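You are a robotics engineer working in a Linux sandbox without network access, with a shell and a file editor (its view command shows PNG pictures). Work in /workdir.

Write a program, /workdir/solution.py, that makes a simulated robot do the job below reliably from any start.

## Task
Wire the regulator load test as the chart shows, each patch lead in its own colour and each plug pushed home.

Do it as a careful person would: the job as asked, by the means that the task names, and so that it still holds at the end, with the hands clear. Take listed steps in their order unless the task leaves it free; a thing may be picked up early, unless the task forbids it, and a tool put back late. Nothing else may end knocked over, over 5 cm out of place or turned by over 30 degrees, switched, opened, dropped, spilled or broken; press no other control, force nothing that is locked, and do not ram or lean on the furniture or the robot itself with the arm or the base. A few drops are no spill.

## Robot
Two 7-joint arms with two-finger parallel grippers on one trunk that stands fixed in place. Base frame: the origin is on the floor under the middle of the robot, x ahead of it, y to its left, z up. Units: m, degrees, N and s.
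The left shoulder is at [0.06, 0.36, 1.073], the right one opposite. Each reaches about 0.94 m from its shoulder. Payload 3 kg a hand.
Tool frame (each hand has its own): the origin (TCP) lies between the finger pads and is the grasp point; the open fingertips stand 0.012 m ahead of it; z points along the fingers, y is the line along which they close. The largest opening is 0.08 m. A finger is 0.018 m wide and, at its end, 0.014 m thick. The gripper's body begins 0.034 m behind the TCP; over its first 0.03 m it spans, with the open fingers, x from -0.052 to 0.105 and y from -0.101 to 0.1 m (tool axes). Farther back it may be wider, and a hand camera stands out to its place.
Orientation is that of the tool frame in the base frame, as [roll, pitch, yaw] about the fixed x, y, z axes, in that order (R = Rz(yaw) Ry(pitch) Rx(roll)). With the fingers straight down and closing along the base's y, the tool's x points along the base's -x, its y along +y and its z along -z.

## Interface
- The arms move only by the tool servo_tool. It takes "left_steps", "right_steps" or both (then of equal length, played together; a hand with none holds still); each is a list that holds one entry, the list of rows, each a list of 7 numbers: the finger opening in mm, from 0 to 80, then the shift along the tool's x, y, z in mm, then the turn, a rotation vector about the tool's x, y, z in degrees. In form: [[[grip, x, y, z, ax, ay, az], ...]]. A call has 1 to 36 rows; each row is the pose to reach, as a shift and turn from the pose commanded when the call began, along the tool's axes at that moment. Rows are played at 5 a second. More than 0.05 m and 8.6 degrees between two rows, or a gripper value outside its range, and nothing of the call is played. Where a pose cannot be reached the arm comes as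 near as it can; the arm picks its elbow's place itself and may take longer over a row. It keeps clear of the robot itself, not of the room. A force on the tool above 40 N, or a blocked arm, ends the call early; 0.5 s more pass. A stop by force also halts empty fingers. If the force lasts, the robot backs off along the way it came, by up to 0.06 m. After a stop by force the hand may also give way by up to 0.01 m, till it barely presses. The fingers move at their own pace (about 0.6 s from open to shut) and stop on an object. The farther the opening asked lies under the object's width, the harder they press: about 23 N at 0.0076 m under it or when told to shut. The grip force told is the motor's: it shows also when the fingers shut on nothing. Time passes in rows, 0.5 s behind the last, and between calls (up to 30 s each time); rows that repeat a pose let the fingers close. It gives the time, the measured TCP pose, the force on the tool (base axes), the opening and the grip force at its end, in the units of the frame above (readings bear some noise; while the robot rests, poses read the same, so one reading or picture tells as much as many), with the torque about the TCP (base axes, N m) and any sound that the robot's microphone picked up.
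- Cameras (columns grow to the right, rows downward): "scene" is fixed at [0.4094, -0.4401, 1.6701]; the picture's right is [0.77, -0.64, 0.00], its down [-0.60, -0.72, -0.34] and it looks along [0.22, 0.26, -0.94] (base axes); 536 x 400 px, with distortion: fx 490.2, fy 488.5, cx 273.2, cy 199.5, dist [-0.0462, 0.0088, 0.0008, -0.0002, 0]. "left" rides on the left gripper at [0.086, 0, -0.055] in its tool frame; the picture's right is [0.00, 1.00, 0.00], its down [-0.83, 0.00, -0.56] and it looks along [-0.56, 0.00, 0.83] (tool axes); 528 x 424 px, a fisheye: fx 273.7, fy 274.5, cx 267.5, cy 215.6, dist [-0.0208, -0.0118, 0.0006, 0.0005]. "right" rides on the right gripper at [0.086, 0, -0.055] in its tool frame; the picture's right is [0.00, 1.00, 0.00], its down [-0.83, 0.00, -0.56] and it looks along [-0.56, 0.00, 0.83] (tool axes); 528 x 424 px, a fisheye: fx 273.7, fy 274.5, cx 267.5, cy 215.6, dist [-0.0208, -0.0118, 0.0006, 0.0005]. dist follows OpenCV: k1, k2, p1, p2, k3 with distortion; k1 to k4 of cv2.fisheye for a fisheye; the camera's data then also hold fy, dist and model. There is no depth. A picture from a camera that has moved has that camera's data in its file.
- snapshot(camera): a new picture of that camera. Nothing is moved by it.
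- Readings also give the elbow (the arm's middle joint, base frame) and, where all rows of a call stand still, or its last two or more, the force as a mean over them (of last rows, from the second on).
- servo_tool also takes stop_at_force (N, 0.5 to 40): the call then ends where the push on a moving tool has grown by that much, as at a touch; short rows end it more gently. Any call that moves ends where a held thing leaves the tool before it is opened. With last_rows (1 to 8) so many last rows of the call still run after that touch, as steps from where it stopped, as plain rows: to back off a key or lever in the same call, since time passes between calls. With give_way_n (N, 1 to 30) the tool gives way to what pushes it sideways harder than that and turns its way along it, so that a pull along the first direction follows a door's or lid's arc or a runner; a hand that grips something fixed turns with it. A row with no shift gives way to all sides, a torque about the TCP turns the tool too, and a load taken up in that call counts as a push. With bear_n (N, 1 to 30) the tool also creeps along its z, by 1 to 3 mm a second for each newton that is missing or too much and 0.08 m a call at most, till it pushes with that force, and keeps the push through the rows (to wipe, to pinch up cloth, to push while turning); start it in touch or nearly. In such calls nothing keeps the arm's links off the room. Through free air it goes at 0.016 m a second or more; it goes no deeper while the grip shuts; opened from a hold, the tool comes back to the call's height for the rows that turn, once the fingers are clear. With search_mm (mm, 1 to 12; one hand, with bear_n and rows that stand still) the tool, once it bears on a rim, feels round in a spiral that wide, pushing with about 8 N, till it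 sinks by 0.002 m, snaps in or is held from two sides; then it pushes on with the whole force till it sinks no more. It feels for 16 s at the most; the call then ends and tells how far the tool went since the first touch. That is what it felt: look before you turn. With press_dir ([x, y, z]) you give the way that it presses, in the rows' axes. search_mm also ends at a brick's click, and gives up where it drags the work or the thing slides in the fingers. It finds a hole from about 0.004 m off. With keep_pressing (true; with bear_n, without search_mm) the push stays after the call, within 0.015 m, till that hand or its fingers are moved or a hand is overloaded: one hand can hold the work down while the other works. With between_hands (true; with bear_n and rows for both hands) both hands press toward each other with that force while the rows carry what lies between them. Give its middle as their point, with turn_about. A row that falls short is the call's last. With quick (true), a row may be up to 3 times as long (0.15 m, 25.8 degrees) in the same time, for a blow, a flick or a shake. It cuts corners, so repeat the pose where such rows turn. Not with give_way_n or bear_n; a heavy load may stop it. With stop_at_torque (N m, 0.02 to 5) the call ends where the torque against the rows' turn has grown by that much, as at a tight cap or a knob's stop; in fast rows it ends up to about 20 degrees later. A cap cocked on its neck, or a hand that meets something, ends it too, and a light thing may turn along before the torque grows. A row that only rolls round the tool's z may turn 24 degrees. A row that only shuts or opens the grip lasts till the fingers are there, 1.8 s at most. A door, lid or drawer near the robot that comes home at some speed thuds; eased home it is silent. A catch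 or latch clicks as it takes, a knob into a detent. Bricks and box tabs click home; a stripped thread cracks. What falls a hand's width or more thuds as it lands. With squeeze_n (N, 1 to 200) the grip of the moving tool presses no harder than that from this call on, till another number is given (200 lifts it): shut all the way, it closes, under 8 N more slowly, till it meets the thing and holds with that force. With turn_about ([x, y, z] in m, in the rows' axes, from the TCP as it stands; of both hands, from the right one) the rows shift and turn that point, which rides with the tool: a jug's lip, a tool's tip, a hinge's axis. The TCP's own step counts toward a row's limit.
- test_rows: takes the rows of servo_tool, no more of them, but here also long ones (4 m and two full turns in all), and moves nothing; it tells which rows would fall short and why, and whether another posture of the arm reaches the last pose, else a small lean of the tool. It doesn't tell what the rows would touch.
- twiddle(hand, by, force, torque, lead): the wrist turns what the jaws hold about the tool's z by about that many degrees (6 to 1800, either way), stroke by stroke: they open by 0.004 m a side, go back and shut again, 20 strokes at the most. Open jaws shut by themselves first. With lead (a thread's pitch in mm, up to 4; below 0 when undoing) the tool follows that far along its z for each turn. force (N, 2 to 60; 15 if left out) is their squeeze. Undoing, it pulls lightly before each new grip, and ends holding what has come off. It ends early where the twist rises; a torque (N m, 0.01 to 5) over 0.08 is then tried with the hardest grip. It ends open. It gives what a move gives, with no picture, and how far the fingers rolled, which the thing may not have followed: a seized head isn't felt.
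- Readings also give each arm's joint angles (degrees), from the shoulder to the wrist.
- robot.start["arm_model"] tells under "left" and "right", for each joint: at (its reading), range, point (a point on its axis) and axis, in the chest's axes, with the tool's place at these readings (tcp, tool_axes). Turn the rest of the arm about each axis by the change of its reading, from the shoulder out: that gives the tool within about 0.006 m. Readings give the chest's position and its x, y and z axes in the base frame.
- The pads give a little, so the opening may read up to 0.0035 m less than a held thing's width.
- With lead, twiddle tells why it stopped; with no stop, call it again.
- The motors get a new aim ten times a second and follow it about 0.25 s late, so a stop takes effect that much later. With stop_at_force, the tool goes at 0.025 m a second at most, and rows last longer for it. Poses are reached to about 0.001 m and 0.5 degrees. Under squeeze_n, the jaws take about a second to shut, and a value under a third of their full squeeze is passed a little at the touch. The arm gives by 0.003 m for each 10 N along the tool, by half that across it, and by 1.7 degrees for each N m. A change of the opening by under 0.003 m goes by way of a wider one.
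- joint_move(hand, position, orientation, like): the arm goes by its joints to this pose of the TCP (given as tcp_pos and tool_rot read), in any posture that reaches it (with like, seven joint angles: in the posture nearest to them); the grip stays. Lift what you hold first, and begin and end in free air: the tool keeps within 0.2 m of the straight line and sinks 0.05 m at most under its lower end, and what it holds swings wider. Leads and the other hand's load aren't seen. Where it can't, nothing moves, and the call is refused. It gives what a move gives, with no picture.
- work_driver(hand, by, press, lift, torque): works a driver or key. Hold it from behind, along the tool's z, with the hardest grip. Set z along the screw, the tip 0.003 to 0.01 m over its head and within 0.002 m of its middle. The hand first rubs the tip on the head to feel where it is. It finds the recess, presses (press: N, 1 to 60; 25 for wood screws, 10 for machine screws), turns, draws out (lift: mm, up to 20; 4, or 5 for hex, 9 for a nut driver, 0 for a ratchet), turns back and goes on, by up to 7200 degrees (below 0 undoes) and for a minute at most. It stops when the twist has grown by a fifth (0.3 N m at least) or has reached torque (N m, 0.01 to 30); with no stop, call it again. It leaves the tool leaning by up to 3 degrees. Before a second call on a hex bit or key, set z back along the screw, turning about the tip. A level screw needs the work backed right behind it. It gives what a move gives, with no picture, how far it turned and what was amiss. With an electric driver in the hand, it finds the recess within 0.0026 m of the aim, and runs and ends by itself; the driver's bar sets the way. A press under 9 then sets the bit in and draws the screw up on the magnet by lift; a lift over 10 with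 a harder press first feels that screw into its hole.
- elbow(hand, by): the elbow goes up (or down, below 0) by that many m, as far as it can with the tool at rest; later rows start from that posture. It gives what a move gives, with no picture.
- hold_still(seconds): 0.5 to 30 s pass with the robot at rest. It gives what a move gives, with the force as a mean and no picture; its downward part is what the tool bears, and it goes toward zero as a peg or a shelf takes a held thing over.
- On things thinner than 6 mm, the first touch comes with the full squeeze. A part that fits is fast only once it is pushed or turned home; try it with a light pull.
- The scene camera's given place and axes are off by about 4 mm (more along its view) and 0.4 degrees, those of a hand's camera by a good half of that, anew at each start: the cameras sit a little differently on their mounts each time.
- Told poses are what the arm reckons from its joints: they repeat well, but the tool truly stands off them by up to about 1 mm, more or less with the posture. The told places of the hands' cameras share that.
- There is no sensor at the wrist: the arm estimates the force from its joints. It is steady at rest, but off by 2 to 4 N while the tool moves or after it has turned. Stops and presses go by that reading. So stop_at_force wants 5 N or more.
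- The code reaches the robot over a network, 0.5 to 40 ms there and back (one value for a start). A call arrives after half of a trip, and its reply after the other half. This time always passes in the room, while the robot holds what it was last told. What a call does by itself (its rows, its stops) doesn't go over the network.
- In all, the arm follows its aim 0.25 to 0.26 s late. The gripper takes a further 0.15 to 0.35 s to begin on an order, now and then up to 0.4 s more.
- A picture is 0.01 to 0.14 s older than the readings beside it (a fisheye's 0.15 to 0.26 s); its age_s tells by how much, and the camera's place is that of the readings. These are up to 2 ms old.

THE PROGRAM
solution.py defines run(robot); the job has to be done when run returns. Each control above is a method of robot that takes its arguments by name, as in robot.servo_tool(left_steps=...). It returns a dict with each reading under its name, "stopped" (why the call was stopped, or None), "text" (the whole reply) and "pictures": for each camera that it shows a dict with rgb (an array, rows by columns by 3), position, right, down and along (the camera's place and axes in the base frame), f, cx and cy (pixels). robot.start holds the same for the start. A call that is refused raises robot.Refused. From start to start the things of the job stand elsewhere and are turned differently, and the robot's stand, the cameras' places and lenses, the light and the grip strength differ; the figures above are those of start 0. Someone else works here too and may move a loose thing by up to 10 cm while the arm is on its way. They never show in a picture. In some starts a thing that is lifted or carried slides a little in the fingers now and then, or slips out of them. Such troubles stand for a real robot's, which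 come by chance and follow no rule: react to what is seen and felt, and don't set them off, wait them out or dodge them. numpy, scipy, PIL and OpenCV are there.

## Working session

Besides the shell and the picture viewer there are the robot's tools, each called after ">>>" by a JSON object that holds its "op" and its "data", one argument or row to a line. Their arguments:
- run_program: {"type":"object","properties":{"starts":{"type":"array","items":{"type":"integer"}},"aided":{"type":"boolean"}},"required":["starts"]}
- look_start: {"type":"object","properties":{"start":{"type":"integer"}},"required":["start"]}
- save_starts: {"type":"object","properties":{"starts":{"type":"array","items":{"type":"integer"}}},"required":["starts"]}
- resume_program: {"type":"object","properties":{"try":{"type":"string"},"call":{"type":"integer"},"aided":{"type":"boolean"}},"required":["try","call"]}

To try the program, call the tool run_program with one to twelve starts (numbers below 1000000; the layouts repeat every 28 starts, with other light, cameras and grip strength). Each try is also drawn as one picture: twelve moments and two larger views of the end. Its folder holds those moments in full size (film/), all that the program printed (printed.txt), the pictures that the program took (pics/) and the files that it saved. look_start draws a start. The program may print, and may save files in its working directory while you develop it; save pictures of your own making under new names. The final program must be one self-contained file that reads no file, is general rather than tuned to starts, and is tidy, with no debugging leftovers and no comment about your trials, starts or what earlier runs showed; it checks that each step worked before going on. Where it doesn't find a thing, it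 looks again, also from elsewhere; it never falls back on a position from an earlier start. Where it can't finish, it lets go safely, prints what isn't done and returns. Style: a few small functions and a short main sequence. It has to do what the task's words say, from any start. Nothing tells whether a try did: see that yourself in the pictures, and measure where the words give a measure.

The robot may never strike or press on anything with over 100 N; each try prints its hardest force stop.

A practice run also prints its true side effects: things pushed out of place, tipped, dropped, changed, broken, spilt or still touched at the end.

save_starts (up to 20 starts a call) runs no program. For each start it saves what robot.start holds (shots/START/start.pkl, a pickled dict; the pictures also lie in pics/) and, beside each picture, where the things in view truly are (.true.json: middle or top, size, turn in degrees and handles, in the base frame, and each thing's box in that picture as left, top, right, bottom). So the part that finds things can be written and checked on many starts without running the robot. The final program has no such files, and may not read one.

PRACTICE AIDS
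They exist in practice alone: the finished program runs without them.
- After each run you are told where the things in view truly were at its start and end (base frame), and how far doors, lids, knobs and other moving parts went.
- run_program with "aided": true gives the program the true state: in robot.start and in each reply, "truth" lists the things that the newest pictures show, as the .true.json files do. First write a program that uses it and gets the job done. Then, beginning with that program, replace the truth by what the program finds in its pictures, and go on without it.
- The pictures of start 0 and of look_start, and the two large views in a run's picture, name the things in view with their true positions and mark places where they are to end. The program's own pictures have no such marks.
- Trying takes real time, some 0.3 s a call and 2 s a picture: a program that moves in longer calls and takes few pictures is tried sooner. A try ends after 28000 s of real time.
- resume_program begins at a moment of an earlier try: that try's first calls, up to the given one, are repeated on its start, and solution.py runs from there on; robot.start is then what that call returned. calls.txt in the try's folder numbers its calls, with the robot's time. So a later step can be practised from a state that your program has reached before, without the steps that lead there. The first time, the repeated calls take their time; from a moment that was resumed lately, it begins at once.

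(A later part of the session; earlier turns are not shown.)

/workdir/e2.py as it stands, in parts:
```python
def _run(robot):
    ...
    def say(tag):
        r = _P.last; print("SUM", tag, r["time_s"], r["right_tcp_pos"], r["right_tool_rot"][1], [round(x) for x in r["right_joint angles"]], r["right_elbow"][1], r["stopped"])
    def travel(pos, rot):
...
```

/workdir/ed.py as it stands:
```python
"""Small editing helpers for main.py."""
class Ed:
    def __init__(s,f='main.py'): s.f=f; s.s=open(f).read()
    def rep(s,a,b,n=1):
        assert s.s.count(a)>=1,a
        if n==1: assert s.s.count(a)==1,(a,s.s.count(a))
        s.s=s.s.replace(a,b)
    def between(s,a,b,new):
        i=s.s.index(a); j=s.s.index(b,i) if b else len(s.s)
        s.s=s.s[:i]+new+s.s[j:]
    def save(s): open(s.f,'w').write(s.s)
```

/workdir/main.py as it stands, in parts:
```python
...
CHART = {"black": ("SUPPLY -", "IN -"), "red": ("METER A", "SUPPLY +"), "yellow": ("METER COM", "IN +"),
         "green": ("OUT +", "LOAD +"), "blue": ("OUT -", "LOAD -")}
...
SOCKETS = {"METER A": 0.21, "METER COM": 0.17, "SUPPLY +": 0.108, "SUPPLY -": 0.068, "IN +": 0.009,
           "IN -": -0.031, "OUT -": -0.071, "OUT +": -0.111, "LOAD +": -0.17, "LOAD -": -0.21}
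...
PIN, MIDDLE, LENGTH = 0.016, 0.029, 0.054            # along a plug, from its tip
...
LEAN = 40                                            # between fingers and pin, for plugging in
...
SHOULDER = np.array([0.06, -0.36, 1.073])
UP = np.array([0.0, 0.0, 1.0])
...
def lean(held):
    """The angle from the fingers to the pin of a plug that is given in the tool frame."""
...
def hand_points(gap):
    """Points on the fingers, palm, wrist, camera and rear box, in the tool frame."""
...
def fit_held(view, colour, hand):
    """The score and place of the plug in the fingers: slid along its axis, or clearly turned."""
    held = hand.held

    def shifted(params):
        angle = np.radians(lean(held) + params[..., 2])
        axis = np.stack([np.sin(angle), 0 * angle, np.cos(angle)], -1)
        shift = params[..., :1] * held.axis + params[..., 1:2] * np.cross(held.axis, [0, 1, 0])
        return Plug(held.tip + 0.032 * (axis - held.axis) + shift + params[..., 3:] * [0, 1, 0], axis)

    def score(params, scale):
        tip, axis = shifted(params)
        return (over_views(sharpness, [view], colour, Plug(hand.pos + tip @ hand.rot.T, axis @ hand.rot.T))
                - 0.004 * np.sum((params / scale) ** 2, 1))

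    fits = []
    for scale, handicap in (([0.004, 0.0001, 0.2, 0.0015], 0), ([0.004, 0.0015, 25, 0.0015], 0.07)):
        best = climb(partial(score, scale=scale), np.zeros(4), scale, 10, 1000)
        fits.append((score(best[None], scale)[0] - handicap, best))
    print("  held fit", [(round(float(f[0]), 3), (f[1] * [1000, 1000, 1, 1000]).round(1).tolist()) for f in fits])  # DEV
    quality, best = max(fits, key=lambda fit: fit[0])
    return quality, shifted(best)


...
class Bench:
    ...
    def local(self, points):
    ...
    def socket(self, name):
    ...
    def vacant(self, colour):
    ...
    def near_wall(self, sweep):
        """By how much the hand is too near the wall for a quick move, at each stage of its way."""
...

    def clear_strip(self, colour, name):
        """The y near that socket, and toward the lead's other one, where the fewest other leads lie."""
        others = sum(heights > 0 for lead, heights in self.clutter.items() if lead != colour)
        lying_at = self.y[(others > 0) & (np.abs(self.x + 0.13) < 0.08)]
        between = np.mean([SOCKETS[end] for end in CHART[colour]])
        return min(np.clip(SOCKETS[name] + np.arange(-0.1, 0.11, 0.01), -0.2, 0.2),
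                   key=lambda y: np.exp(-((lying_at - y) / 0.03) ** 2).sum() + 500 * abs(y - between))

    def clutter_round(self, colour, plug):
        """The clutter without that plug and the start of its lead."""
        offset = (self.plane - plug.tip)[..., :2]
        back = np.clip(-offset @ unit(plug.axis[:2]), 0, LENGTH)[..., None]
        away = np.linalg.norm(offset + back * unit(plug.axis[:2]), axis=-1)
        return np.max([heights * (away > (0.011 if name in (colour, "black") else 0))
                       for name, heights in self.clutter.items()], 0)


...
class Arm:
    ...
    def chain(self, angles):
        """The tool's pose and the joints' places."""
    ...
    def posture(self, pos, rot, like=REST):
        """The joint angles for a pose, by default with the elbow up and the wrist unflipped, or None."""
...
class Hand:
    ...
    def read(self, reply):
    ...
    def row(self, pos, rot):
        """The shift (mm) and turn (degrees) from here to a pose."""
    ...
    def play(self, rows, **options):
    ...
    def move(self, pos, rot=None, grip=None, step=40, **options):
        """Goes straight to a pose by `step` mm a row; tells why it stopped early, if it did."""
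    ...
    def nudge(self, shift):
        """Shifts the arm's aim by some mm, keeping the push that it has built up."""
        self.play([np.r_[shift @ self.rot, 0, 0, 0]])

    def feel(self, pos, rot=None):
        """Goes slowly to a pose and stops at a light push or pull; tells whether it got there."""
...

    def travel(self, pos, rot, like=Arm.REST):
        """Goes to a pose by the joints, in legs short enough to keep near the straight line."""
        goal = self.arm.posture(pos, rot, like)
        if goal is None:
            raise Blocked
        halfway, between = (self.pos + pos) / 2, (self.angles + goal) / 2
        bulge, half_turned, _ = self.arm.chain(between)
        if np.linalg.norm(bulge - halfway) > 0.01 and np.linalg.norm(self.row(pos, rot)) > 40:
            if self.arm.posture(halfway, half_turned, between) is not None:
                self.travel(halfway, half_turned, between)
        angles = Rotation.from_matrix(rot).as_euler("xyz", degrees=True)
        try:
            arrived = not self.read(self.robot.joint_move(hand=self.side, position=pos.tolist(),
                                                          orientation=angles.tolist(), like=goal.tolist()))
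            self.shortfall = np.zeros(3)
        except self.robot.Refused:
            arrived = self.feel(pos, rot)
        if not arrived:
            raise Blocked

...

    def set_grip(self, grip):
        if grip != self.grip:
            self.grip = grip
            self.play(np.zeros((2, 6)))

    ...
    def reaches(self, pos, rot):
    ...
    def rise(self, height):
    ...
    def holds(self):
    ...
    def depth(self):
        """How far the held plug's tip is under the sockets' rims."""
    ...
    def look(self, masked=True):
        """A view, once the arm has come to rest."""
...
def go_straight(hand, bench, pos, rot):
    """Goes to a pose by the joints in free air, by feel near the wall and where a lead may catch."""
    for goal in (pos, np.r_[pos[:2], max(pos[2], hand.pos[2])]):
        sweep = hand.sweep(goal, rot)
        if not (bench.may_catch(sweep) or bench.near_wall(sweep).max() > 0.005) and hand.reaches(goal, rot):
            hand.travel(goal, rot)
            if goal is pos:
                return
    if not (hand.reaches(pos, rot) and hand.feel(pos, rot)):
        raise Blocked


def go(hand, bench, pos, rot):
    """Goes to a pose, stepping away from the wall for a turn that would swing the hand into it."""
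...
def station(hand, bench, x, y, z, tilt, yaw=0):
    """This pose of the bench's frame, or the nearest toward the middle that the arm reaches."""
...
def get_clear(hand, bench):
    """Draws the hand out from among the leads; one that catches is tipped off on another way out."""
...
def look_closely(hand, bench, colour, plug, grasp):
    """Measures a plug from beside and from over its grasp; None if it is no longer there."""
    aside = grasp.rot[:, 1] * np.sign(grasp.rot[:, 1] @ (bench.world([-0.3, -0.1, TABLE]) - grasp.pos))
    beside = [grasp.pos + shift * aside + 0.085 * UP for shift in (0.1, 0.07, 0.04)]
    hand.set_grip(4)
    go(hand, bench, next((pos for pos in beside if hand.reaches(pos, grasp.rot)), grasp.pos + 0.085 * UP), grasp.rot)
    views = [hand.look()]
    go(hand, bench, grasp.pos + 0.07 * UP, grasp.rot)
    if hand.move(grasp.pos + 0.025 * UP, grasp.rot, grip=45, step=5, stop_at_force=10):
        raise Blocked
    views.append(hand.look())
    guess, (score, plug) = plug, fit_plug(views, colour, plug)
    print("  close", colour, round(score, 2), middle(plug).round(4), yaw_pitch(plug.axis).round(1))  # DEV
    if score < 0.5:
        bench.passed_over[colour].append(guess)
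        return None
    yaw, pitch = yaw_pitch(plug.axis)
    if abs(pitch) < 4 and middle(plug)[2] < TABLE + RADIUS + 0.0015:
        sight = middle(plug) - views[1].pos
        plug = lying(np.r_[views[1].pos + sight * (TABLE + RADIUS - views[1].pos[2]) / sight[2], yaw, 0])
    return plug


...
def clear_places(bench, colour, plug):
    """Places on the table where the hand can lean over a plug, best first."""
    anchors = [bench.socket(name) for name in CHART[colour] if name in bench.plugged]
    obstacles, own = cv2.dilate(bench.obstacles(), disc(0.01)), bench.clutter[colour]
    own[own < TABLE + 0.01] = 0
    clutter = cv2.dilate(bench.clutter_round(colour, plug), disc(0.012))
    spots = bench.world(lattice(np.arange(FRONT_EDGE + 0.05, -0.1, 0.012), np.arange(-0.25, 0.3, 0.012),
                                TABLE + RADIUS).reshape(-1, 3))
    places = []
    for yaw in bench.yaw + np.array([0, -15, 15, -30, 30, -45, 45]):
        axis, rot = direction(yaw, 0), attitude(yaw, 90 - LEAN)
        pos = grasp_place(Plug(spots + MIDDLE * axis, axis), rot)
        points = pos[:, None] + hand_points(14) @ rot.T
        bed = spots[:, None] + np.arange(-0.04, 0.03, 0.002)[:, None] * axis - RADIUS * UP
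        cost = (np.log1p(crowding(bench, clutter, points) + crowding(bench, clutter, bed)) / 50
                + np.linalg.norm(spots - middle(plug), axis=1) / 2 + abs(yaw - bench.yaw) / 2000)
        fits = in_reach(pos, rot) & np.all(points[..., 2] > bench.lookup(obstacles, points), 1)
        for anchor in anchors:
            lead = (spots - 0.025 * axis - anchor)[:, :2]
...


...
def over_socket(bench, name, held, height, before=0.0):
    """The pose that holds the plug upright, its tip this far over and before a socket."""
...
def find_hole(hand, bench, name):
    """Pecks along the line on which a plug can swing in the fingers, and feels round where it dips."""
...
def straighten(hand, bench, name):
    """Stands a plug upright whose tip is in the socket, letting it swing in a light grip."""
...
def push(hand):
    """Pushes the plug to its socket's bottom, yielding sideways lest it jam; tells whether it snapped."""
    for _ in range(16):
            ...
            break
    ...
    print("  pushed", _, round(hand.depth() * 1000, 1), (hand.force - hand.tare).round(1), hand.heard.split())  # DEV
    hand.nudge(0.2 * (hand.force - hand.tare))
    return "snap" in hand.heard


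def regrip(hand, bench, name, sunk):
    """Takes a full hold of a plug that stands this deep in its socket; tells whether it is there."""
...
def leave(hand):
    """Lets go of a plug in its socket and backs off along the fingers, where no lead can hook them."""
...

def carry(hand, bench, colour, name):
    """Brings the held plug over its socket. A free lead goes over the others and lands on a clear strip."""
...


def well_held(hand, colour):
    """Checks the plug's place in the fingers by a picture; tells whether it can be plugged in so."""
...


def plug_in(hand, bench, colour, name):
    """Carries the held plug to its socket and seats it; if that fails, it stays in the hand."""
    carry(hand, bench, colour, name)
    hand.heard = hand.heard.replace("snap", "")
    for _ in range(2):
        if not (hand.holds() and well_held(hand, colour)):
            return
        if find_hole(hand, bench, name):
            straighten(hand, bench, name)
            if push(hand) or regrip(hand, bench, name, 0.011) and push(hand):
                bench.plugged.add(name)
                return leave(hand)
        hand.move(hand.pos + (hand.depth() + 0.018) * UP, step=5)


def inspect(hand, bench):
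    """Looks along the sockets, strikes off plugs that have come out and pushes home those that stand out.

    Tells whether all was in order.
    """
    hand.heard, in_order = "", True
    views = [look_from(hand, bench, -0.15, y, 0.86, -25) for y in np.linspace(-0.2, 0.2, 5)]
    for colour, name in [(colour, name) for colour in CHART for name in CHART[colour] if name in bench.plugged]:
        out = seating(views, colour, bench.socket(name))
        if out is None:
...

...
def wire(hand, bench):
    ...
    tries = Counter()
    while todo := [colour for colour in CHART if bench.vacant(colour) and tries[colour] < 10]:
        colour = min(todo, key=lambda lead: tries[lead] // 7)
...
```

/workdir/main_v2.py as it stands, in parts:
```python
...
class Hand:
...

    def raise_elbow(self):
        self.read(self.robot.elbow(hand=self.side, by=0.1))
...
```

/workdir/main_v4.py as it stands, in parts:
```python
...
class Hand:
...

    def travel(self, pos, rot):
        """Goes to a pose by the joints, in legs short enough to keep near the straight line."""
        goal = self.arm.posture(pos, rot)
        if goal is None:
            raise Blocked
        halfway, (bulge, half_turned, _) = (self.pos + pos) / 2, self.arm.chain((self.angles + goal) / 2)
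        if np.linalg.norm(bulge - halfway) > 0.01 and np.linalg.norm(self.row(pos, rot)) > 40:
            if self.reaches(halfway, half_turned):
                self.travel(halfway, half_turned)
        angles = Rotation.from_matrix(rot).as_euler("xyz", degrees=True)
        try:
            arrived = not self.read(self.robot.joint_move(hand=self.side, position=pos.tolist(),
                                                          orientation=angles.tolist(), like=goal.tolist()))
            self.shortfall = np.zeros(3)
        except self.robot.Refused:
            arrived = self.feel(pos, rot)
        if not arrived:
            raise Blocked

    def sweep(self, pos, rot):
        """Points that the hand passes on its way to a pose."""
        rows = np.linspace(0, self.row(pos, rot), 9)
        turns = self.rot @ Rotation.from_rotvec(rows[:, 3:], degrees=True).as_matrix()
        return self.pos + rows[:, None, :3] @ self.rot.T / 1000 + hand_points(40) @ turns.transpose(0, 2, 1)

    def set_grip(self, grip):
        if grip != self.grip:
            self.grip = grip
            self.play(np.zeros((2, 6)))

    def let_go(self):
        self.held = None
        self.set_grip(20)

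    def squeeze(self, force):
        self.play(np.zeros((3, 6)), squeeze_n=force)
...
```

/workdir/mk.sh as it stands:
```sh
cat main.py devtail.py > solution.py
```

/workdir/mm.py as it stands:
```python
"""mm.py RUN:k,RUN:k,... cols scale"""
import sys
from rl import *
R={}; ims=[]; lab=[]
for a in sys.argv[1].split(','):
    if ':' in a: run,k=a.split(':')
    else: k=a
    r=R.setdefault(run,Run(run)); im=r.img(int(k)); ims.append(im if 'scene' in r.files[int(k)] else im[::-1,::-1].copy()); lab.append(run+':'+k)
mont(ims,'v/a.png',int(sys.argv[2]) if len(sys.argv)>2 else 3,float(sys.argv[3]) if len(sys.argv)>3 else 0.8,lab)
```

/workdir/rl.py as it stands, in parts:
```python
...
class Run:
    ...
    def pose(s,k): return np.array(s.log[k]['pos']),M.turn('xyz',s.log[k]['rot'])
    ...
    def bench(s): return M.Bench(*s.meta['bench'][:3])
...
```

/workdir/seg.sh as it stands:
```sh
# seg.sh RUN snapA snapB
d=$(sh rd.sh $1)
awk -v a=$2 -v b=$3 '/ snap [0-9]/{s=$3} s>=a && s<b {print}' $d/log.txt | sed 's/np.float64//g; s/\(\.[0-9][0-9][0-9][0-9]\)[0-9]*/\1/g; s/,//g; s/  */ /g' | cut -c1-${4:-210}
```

View /workdir/v/a.png

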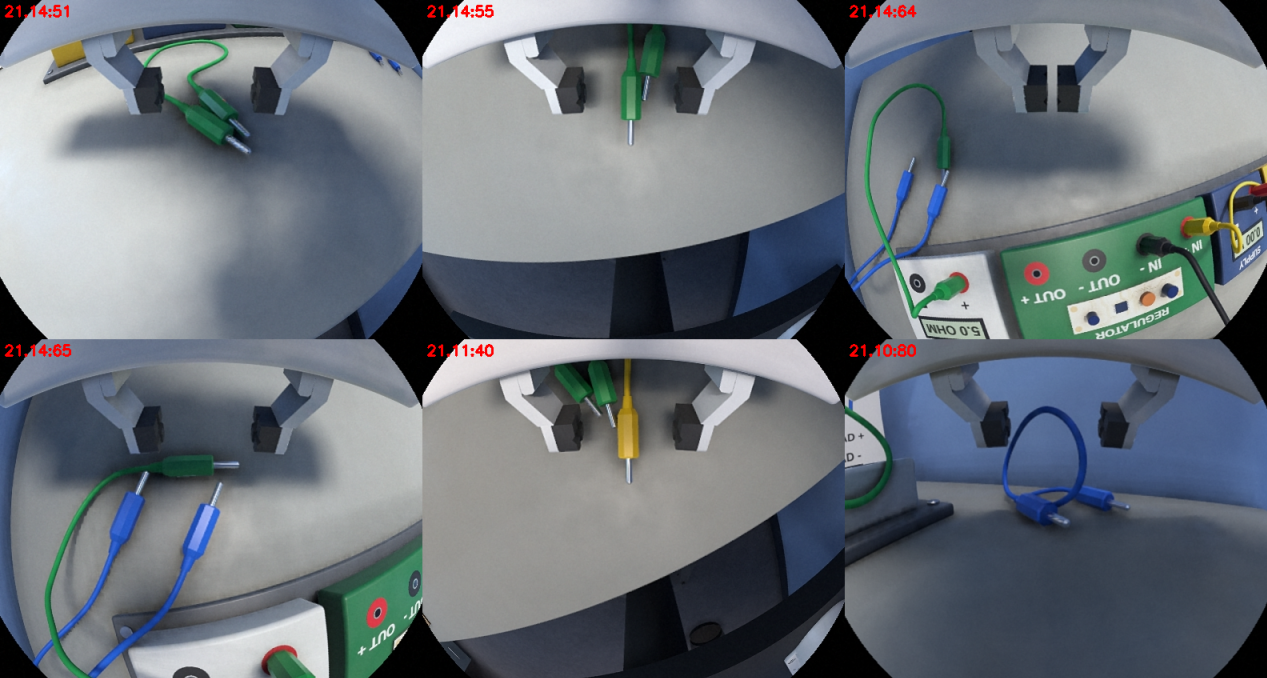

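```bash
cd /workdir && python3 - <<'E'
from ed import Ed
e=Ed()
e.rep('''        self.play([np.r_[shift @ self.rot, 0, 0, 0]])
''','''        aim = self.pos + self.shortfall + shift / 1000
        stopped = self.play([np.r_[shift @ self.rot, 0, 0, 0]])
        self.shortfall = (aim - self.pos) * (not stopped)
''')
e.between('    def travel(','    def set_grip','''    def travel(self, pos, rot):
        """Goes to a pose by the joints, in legs short enough to keep near the straight line."""
        goal = self.arm.posture(pos, rot)
        if goal is None:
            raise Blocked
        bulge = np.linalg.norm(self.arm.chain((self.angles + goal) / 2)[0] - (self.pos + pos) / 2)
        legs = np.linspace(np.r_[self.pos, self.angles], np.r_[pos, goal], int(np.sqrt(bulge / 0.01)) + 2)
        for leg, axes in [(leg, self.arm.chain(leg[3:])[1]) for leg in legs[1:-1]] + [(legs[-1], rot)]:
            angles = Rotation.from_matrix(axes).as_euler("xyz", degrees=True)
            try:
                stopped = self.read(self.robot.joint_move(hand=self.side, position=leg[:3].tolist(),
                                                          orientation=angles.tolist(), like=leg[3:].tolist()))
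                self.shortfall = np.zeros(3)
            except self.robot.Refused:
                stopped = not self.feel(leg[:3], axes)
            if stopped:
                raise Blocked

    def right_elbow(self):
        """Brings the elbow back up if it has swung aside, lest it go on to the wall."""
        goal = self.arm.posture(self.pos, self.rot)
        if goal is not None and np.linalg.norm(self.arm.chain(goal)[2][3] - self.arm.chain(self.angles)[2][3]) > 0.04:
            self.travel(self.pos, self.rot)

    def stages(self, pos, rot, count):
        """So many poses on the straight way from here to a pose."""
        rows = np.linspace(0, self.row(pos, rot), count)
        return list(zip(self.pos + rows[:, :3] @ self.rot.T / 1000,
                        self.rot @ Rotation.from_rotvec(rows[:, 3:], degrees=True).as_matrix()))

    def sweep(self, pos, rot):
        """Points that the hand passes on its way to a pose."""
        return np.array([at + hand_points(40) @ axes.T for at, axes in self.stages(pos, rot, 9)])

''')
e.rep('right_elbow','raise_elbow',0)
e.rep('''    if not (hand.reaches(pos, rot) and hand.feel(pos, rot)):
        raise Blocked
''','''    if not hand.reaches(pos, rot):
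        raise Blocked
    for stage in hand.stages(pos, rot, int(np.linalg.norm(hand.row(pos, rot)[3:]) / 17) + 2)[1:]:
        if not hand.feel(*stage):
            raise Blocked
        hand.raise_elbow()
''')
e.between('    beside = [grasp.pos','    views = [hand.look()]\n    go(','''    over = grasp.pos + 0.085 * UP
    beside = [over + shift * way for way in (aside, bench.rot[:, 1]) for shift in (0.1, 0.07, 0.04)]
    beside = [pos for pos in beside if not bench.near_wall(pos + hand_points(4) @ grasp.rot.T)]
    hand.set_grip(4)
    go(hand, bench, next((pos for pos in beside if hand.reaches(pos, grasp.rot)), over), grasp.rot)
''')
e.rep('    if score < 0.5:\n        bench.passed_over','    if score < 0.44:\n        bench.passed_over')
e.rep('''    for scale, handicap in (([0.004, 0.0001, 0.2, 0.0015], 0), ([0.004, 0.0015, 25, 0.0015], 0.07)):''',
'''    doubt = 0.07 if abs(lean(held) - LEAN) < 6 else 0.01
    for scale, handicap in (([0.004, 0.0001, 0.2, 0.0015], 0), ([0.004, 0.0015, 25, 0.0015], doubt)):''')
e.between('    def clear_strip','    def clutter_round','''    def clear_strip(self, colour, name):
        """The y beside that socket, if possible toward the lead's other one, where the fewest other leads lie."""
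        others = sum(heights > 0 for lead, heights in self.clutter.items() if lead != colour)
        lying_at = self.y[(others > 0) & (np.abs(self.x + 0.13) < 0.08)]
        between = np.mean([SOCKETS[end] for end in CHART[colour]])
        strips = SOCKETS[name] + np.outer([-1, 1], np.arange(0.05, 0.11, 0.01)).ravel()
        return min(strips[np.abs(strips) < 0.21],
                   key=lambda y: np.exp(-((lying_at - y) / 0.03) ** 2).sum() + 500 * abs(y - between))

''')
e.rep('''+ abs(yaw - bench.yaw) / 2000)''','''+ np.abs(yaw - bearing) / 1000)''')
e.rep('''    places = []
    for yaw in bench.yaw''','''    bearing, places = np.degrees(np.arctan2(*(spots - SHOULDER).T[1::-1])), []
    for yaw in bench.yaw''')
e.rep('''    hand.nudge(0.2 * (hand.force - hand.tare))
    return "snap" in hand.heard''','''    home = "snap" in hand.heard and hand.depth() > PIN - 0.0017
    hand.nudge(-1000 * hand.shortfall)
    return home''')
e.rep('tells whether it snapped."""','tells whether it is home."""')
e.between('def carry(','def well_held','''def carry(hand, bench, colour, strip):
    """Lifts the held plug. A free lead is drawn clear of the others and let down on that strip of the table."""
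    hand.rise(0.82)
    x, y, _ = np.clip(bench.local(hand.pos), [-0.2, -0.25, 0], [-0.12, 0.25, 0])
    free = len(bench.vacant(colour)) == 2
    for stop in [(-0.24, y, 1.12), (-0.24, strip, 1.12), (-0.19, strip, 0.92)] if free else [(x, y, 0.85)]:
        if hand.holds():
            go(hand, bench, *station(hand, bench, *stop, 10))


''')
e.between('def plug_in(','def inspect','''def plug_in(hand, bench, colour, name):
    """Carries the held plug to its socket and seats it; if that fails, it stays in the hand.

    It comes in from one side, so that its lead doesn't trail over the socket.
    """
    strip = bench.clear_strip(colour, name)
    carry(hand, bench, colour, strip)
    for side in np.sign(strip - SOCKETS[name]) * np.array([0.05 * (len(bench.vacant(colour)) - 1), -0.05]):
        if not hand.holds():
            return
        go(hand, bench, *station(hand, bench, -0.13, SOCKETS[name] + side, 0.857, -15))
        hand.travel(*over_socket(bench, name, hand.held, 0.018))
        if not (hand.holds() and well_held(hand, colour)):
            return
        hand.heard = ""
        if find_hole(hand, bench, name):
            straighten(hand, bench, name)
            if push(hand) or regrip(hand, bench, name, min(hand.depth(), 0.012)) and push(hand):
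                bench.plugged.add(name)
                return leave(hand)
        hand.move(hand.pos + (hand.depth() + 0.018) * UP, step=5)


''')
e.rep('tries[colour] < 10]','tries[colour] < 12]')
e.save()
E
sh mk.sh; python3 -c "import main"; grep -n "heard" main.py | cut -c1-140; sh seg.sh 21.15 29 34 200 | grep -v "cand\|TRUE\|hold_" | sed 's/ gap [0-9.]* q \[[^]]*\]//; s/ servo//' | cut -c1-130 | head -30;  python3 mm.py 21.15:29,30,31,32,33,39 3 0.8
```

```text
547:        self.robot, self.side, self.grip, self.mount, self.heard = robot, side, 80, np.zeros(6), ""
557:        self.heard += " " + str(reply.get("heard", ""))
1004:    return 0.0022 < hand.depth() < 0.0135 or "snap" in hand.heard
1024:        if hand.depth() > PIN + 0.005 or down > (16 if "snap" in hand.heard else 21) and np.hypot(*side) < 2.5:
1027:    print("  pushed", _, round(hand.depth() * 1000, 1), (hand.force - hand.tare).round(1), hand.heard.split())  # DEV
1028:    home = "snap" in hand.heard and hand.depth() > PIN - 0.0017
1087:        hand.heard = ""
1101:    hand.heard, in_order = "", True
 #205 snap 29
 close red 0.77 [ 0.7864 -0.0545 0.803 ] [139.6 25.1]
 grasp cost 2.14 [ 0.7867 -0.0546 0.8112] gap 33 lean 52 tilt 10
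 #206 t324 [0.7869 -0.0544 0.8274] [-179.8 -9.8 -10.1] F [-1.0 -0.2 -0.6] {'stop_at_force': 12} 
 #207 t326 [0.787 -0.0546 0.8117] [179.6 -9.9 -10.5] F [1.6 1.3 2.6] {'stop_at_force': 8} 
 #208 t327 [0.7867 -0.054 0.8141] [179.8 -10.1 -10.5] F [1.2 0.9 5.9] 
 #209 t329 [0.7867 -0.0542 0.8143] [179.7 -10.0 -10.5] F [1.7 0.5 1.3] 
 #210 t330 [0.7869 -0.054 0.8071] [-180.0 -10.0 -10.5] F [1.1 1.3 3.6] {'stop_at_force': 8} 
 #211 t331 [0.7878 -0.0545 0.8066] [179.8 -10.0 -10.4] F [0.6 0.9 3.0] 
 #212 t333 [0.786 -0.0552 0.8435] [-180.0 -10.0 -10.5] F [-0.7 1.0 0.1] {'stop_at_force': 10} 
 lay [ 0.619 -0.009 0.765] [180. -39. 150.]
 #213 t336 [0.7693 -0.053 0.8411] [-179.9 -10.2 -10.4] F [5.3 -0.7 -0.8] {'stop_at_force': 10} stopped in row 6 (right hand): the 
 BLOCKED ['lean_over' 'set_on_table' 'go' 'go_straight']
 #214 t337 [0.7689 -0.055 0.8426] [-178.2 -10.8 -16.4] F [8.1 0.9 -4.5] {'stop_at_force': 10} stopped in row 3 (right hand): the f
 BLOCKED ['tidy_up' 'get_clear' 'go' 'go_straight']
 CAUGHT [-0.14 0.13 0.92 -10.0]
 #216 snap 30
 #217 t339 [0.7695 -0.0542 0.8418] [-178.4 -10.8 -16.4] F [6.8 -1.4 -2.3] 
 #218 t340 [0.7706 -0.058 0.8424] [-177.6 -11.3 -27.5] F [10.5 0.3 -1.3] {'stop_at_force': 10} stopped in row 4 (right hand): the 
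 BLOCKED ['tidy_up' 'get_clear' 'go' 'go_straight']
 CAUGHT [-0.08 0.13 0.83 10.0]
 #220 snap 31
 #221 t342 [0.77 -0.0562 0.8423] [-177.7 -11.5 -27.4] F [12.2 -2.8 -1.0] 
 #222 t344 [0.7722 -0.0639 0.8445] [-170.7 -8.9 -47.3] F [11.2 -2.1 -1.0] {'stop_at_force': 10} stopped in row 6 (right hand): the
 BLOCKED ['tidy_up' 'get_clear' 'go' 'go_straight']
 CAUGHT [-0.04 0.13 0.86 -30.0]
 #224 snap 32
 #225 t346 [0.7712 -0.06 0.8436] [-170.8 -9.2 -47.1] F [13.4 -7.8 1.3] 
 #226 t348 [0.7726 -0.066 0.8447] [-170.4 -8.6 -57.0] F [13.9 -2.8 -2.9] {'stop_at_force': 10} stopped in row 4 (right hand): the 
 BLOCKED ['tidy_up' 'get_clear' 'go' 'go_straight']
```

View /workdir/v/a.png

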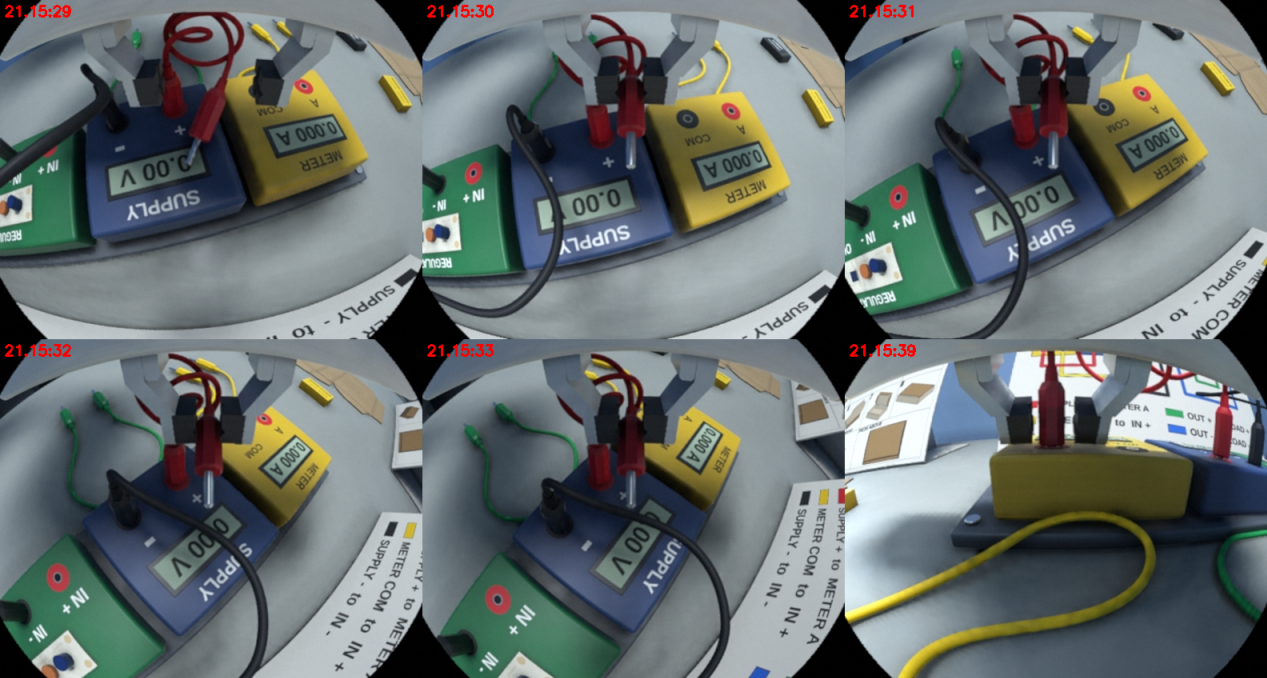

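```bash
cd /workdir && python3 - <<'E'
from ed import Ed
e=Ed()
e.rep('''    def near_wall(self, sweep):''','''    def headroom(self, pos, height):
        """That height for the hand, or over the rig one that clears the seated plugs."""
        return 0.88 if self.local(pos)[0] > -0.015 else height

    def near_wall(self, sweep):''')
e.rep('    hand.rise(0.84)\n','    hand.rise(bench.headroom(hand.pos, 0.84))\n')
e.rep('hand.rise(min(hand.pos[2] + 0.04, 0.87))','hand.rise(bench.headroom(hand.pos, min(hand.pos[2] + 0.04, 0.87)))')
e.rep('''        self.last_seen = {colour: self.origin for colour in CHART}
''','''        self.last_seen, self.tolerance = dict.fromkeys(CHART, self.origin), dict.fromkeys(SOCKETS, 0.002)
''')
e.between('        if out is None:\n            bench.plugged.remove','    return in_order','''        if out is None:
            in_order = False
            bench.plugged.remove(name)
        elif out > bench.tolerance[name]:
            in_order = False
            if regrip(hand, bench, name, PIN - out):
                push(hand)
                bench.tolerance[name] = np.clip(PIN - hand.depth() + 0.001, 0.002, 0.005)
            leave(hand)
            get_clear(hand, bench)
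''')
e.save()
E
sh mk.sh; python3 -c "import main"
```

```text
(no output)
```

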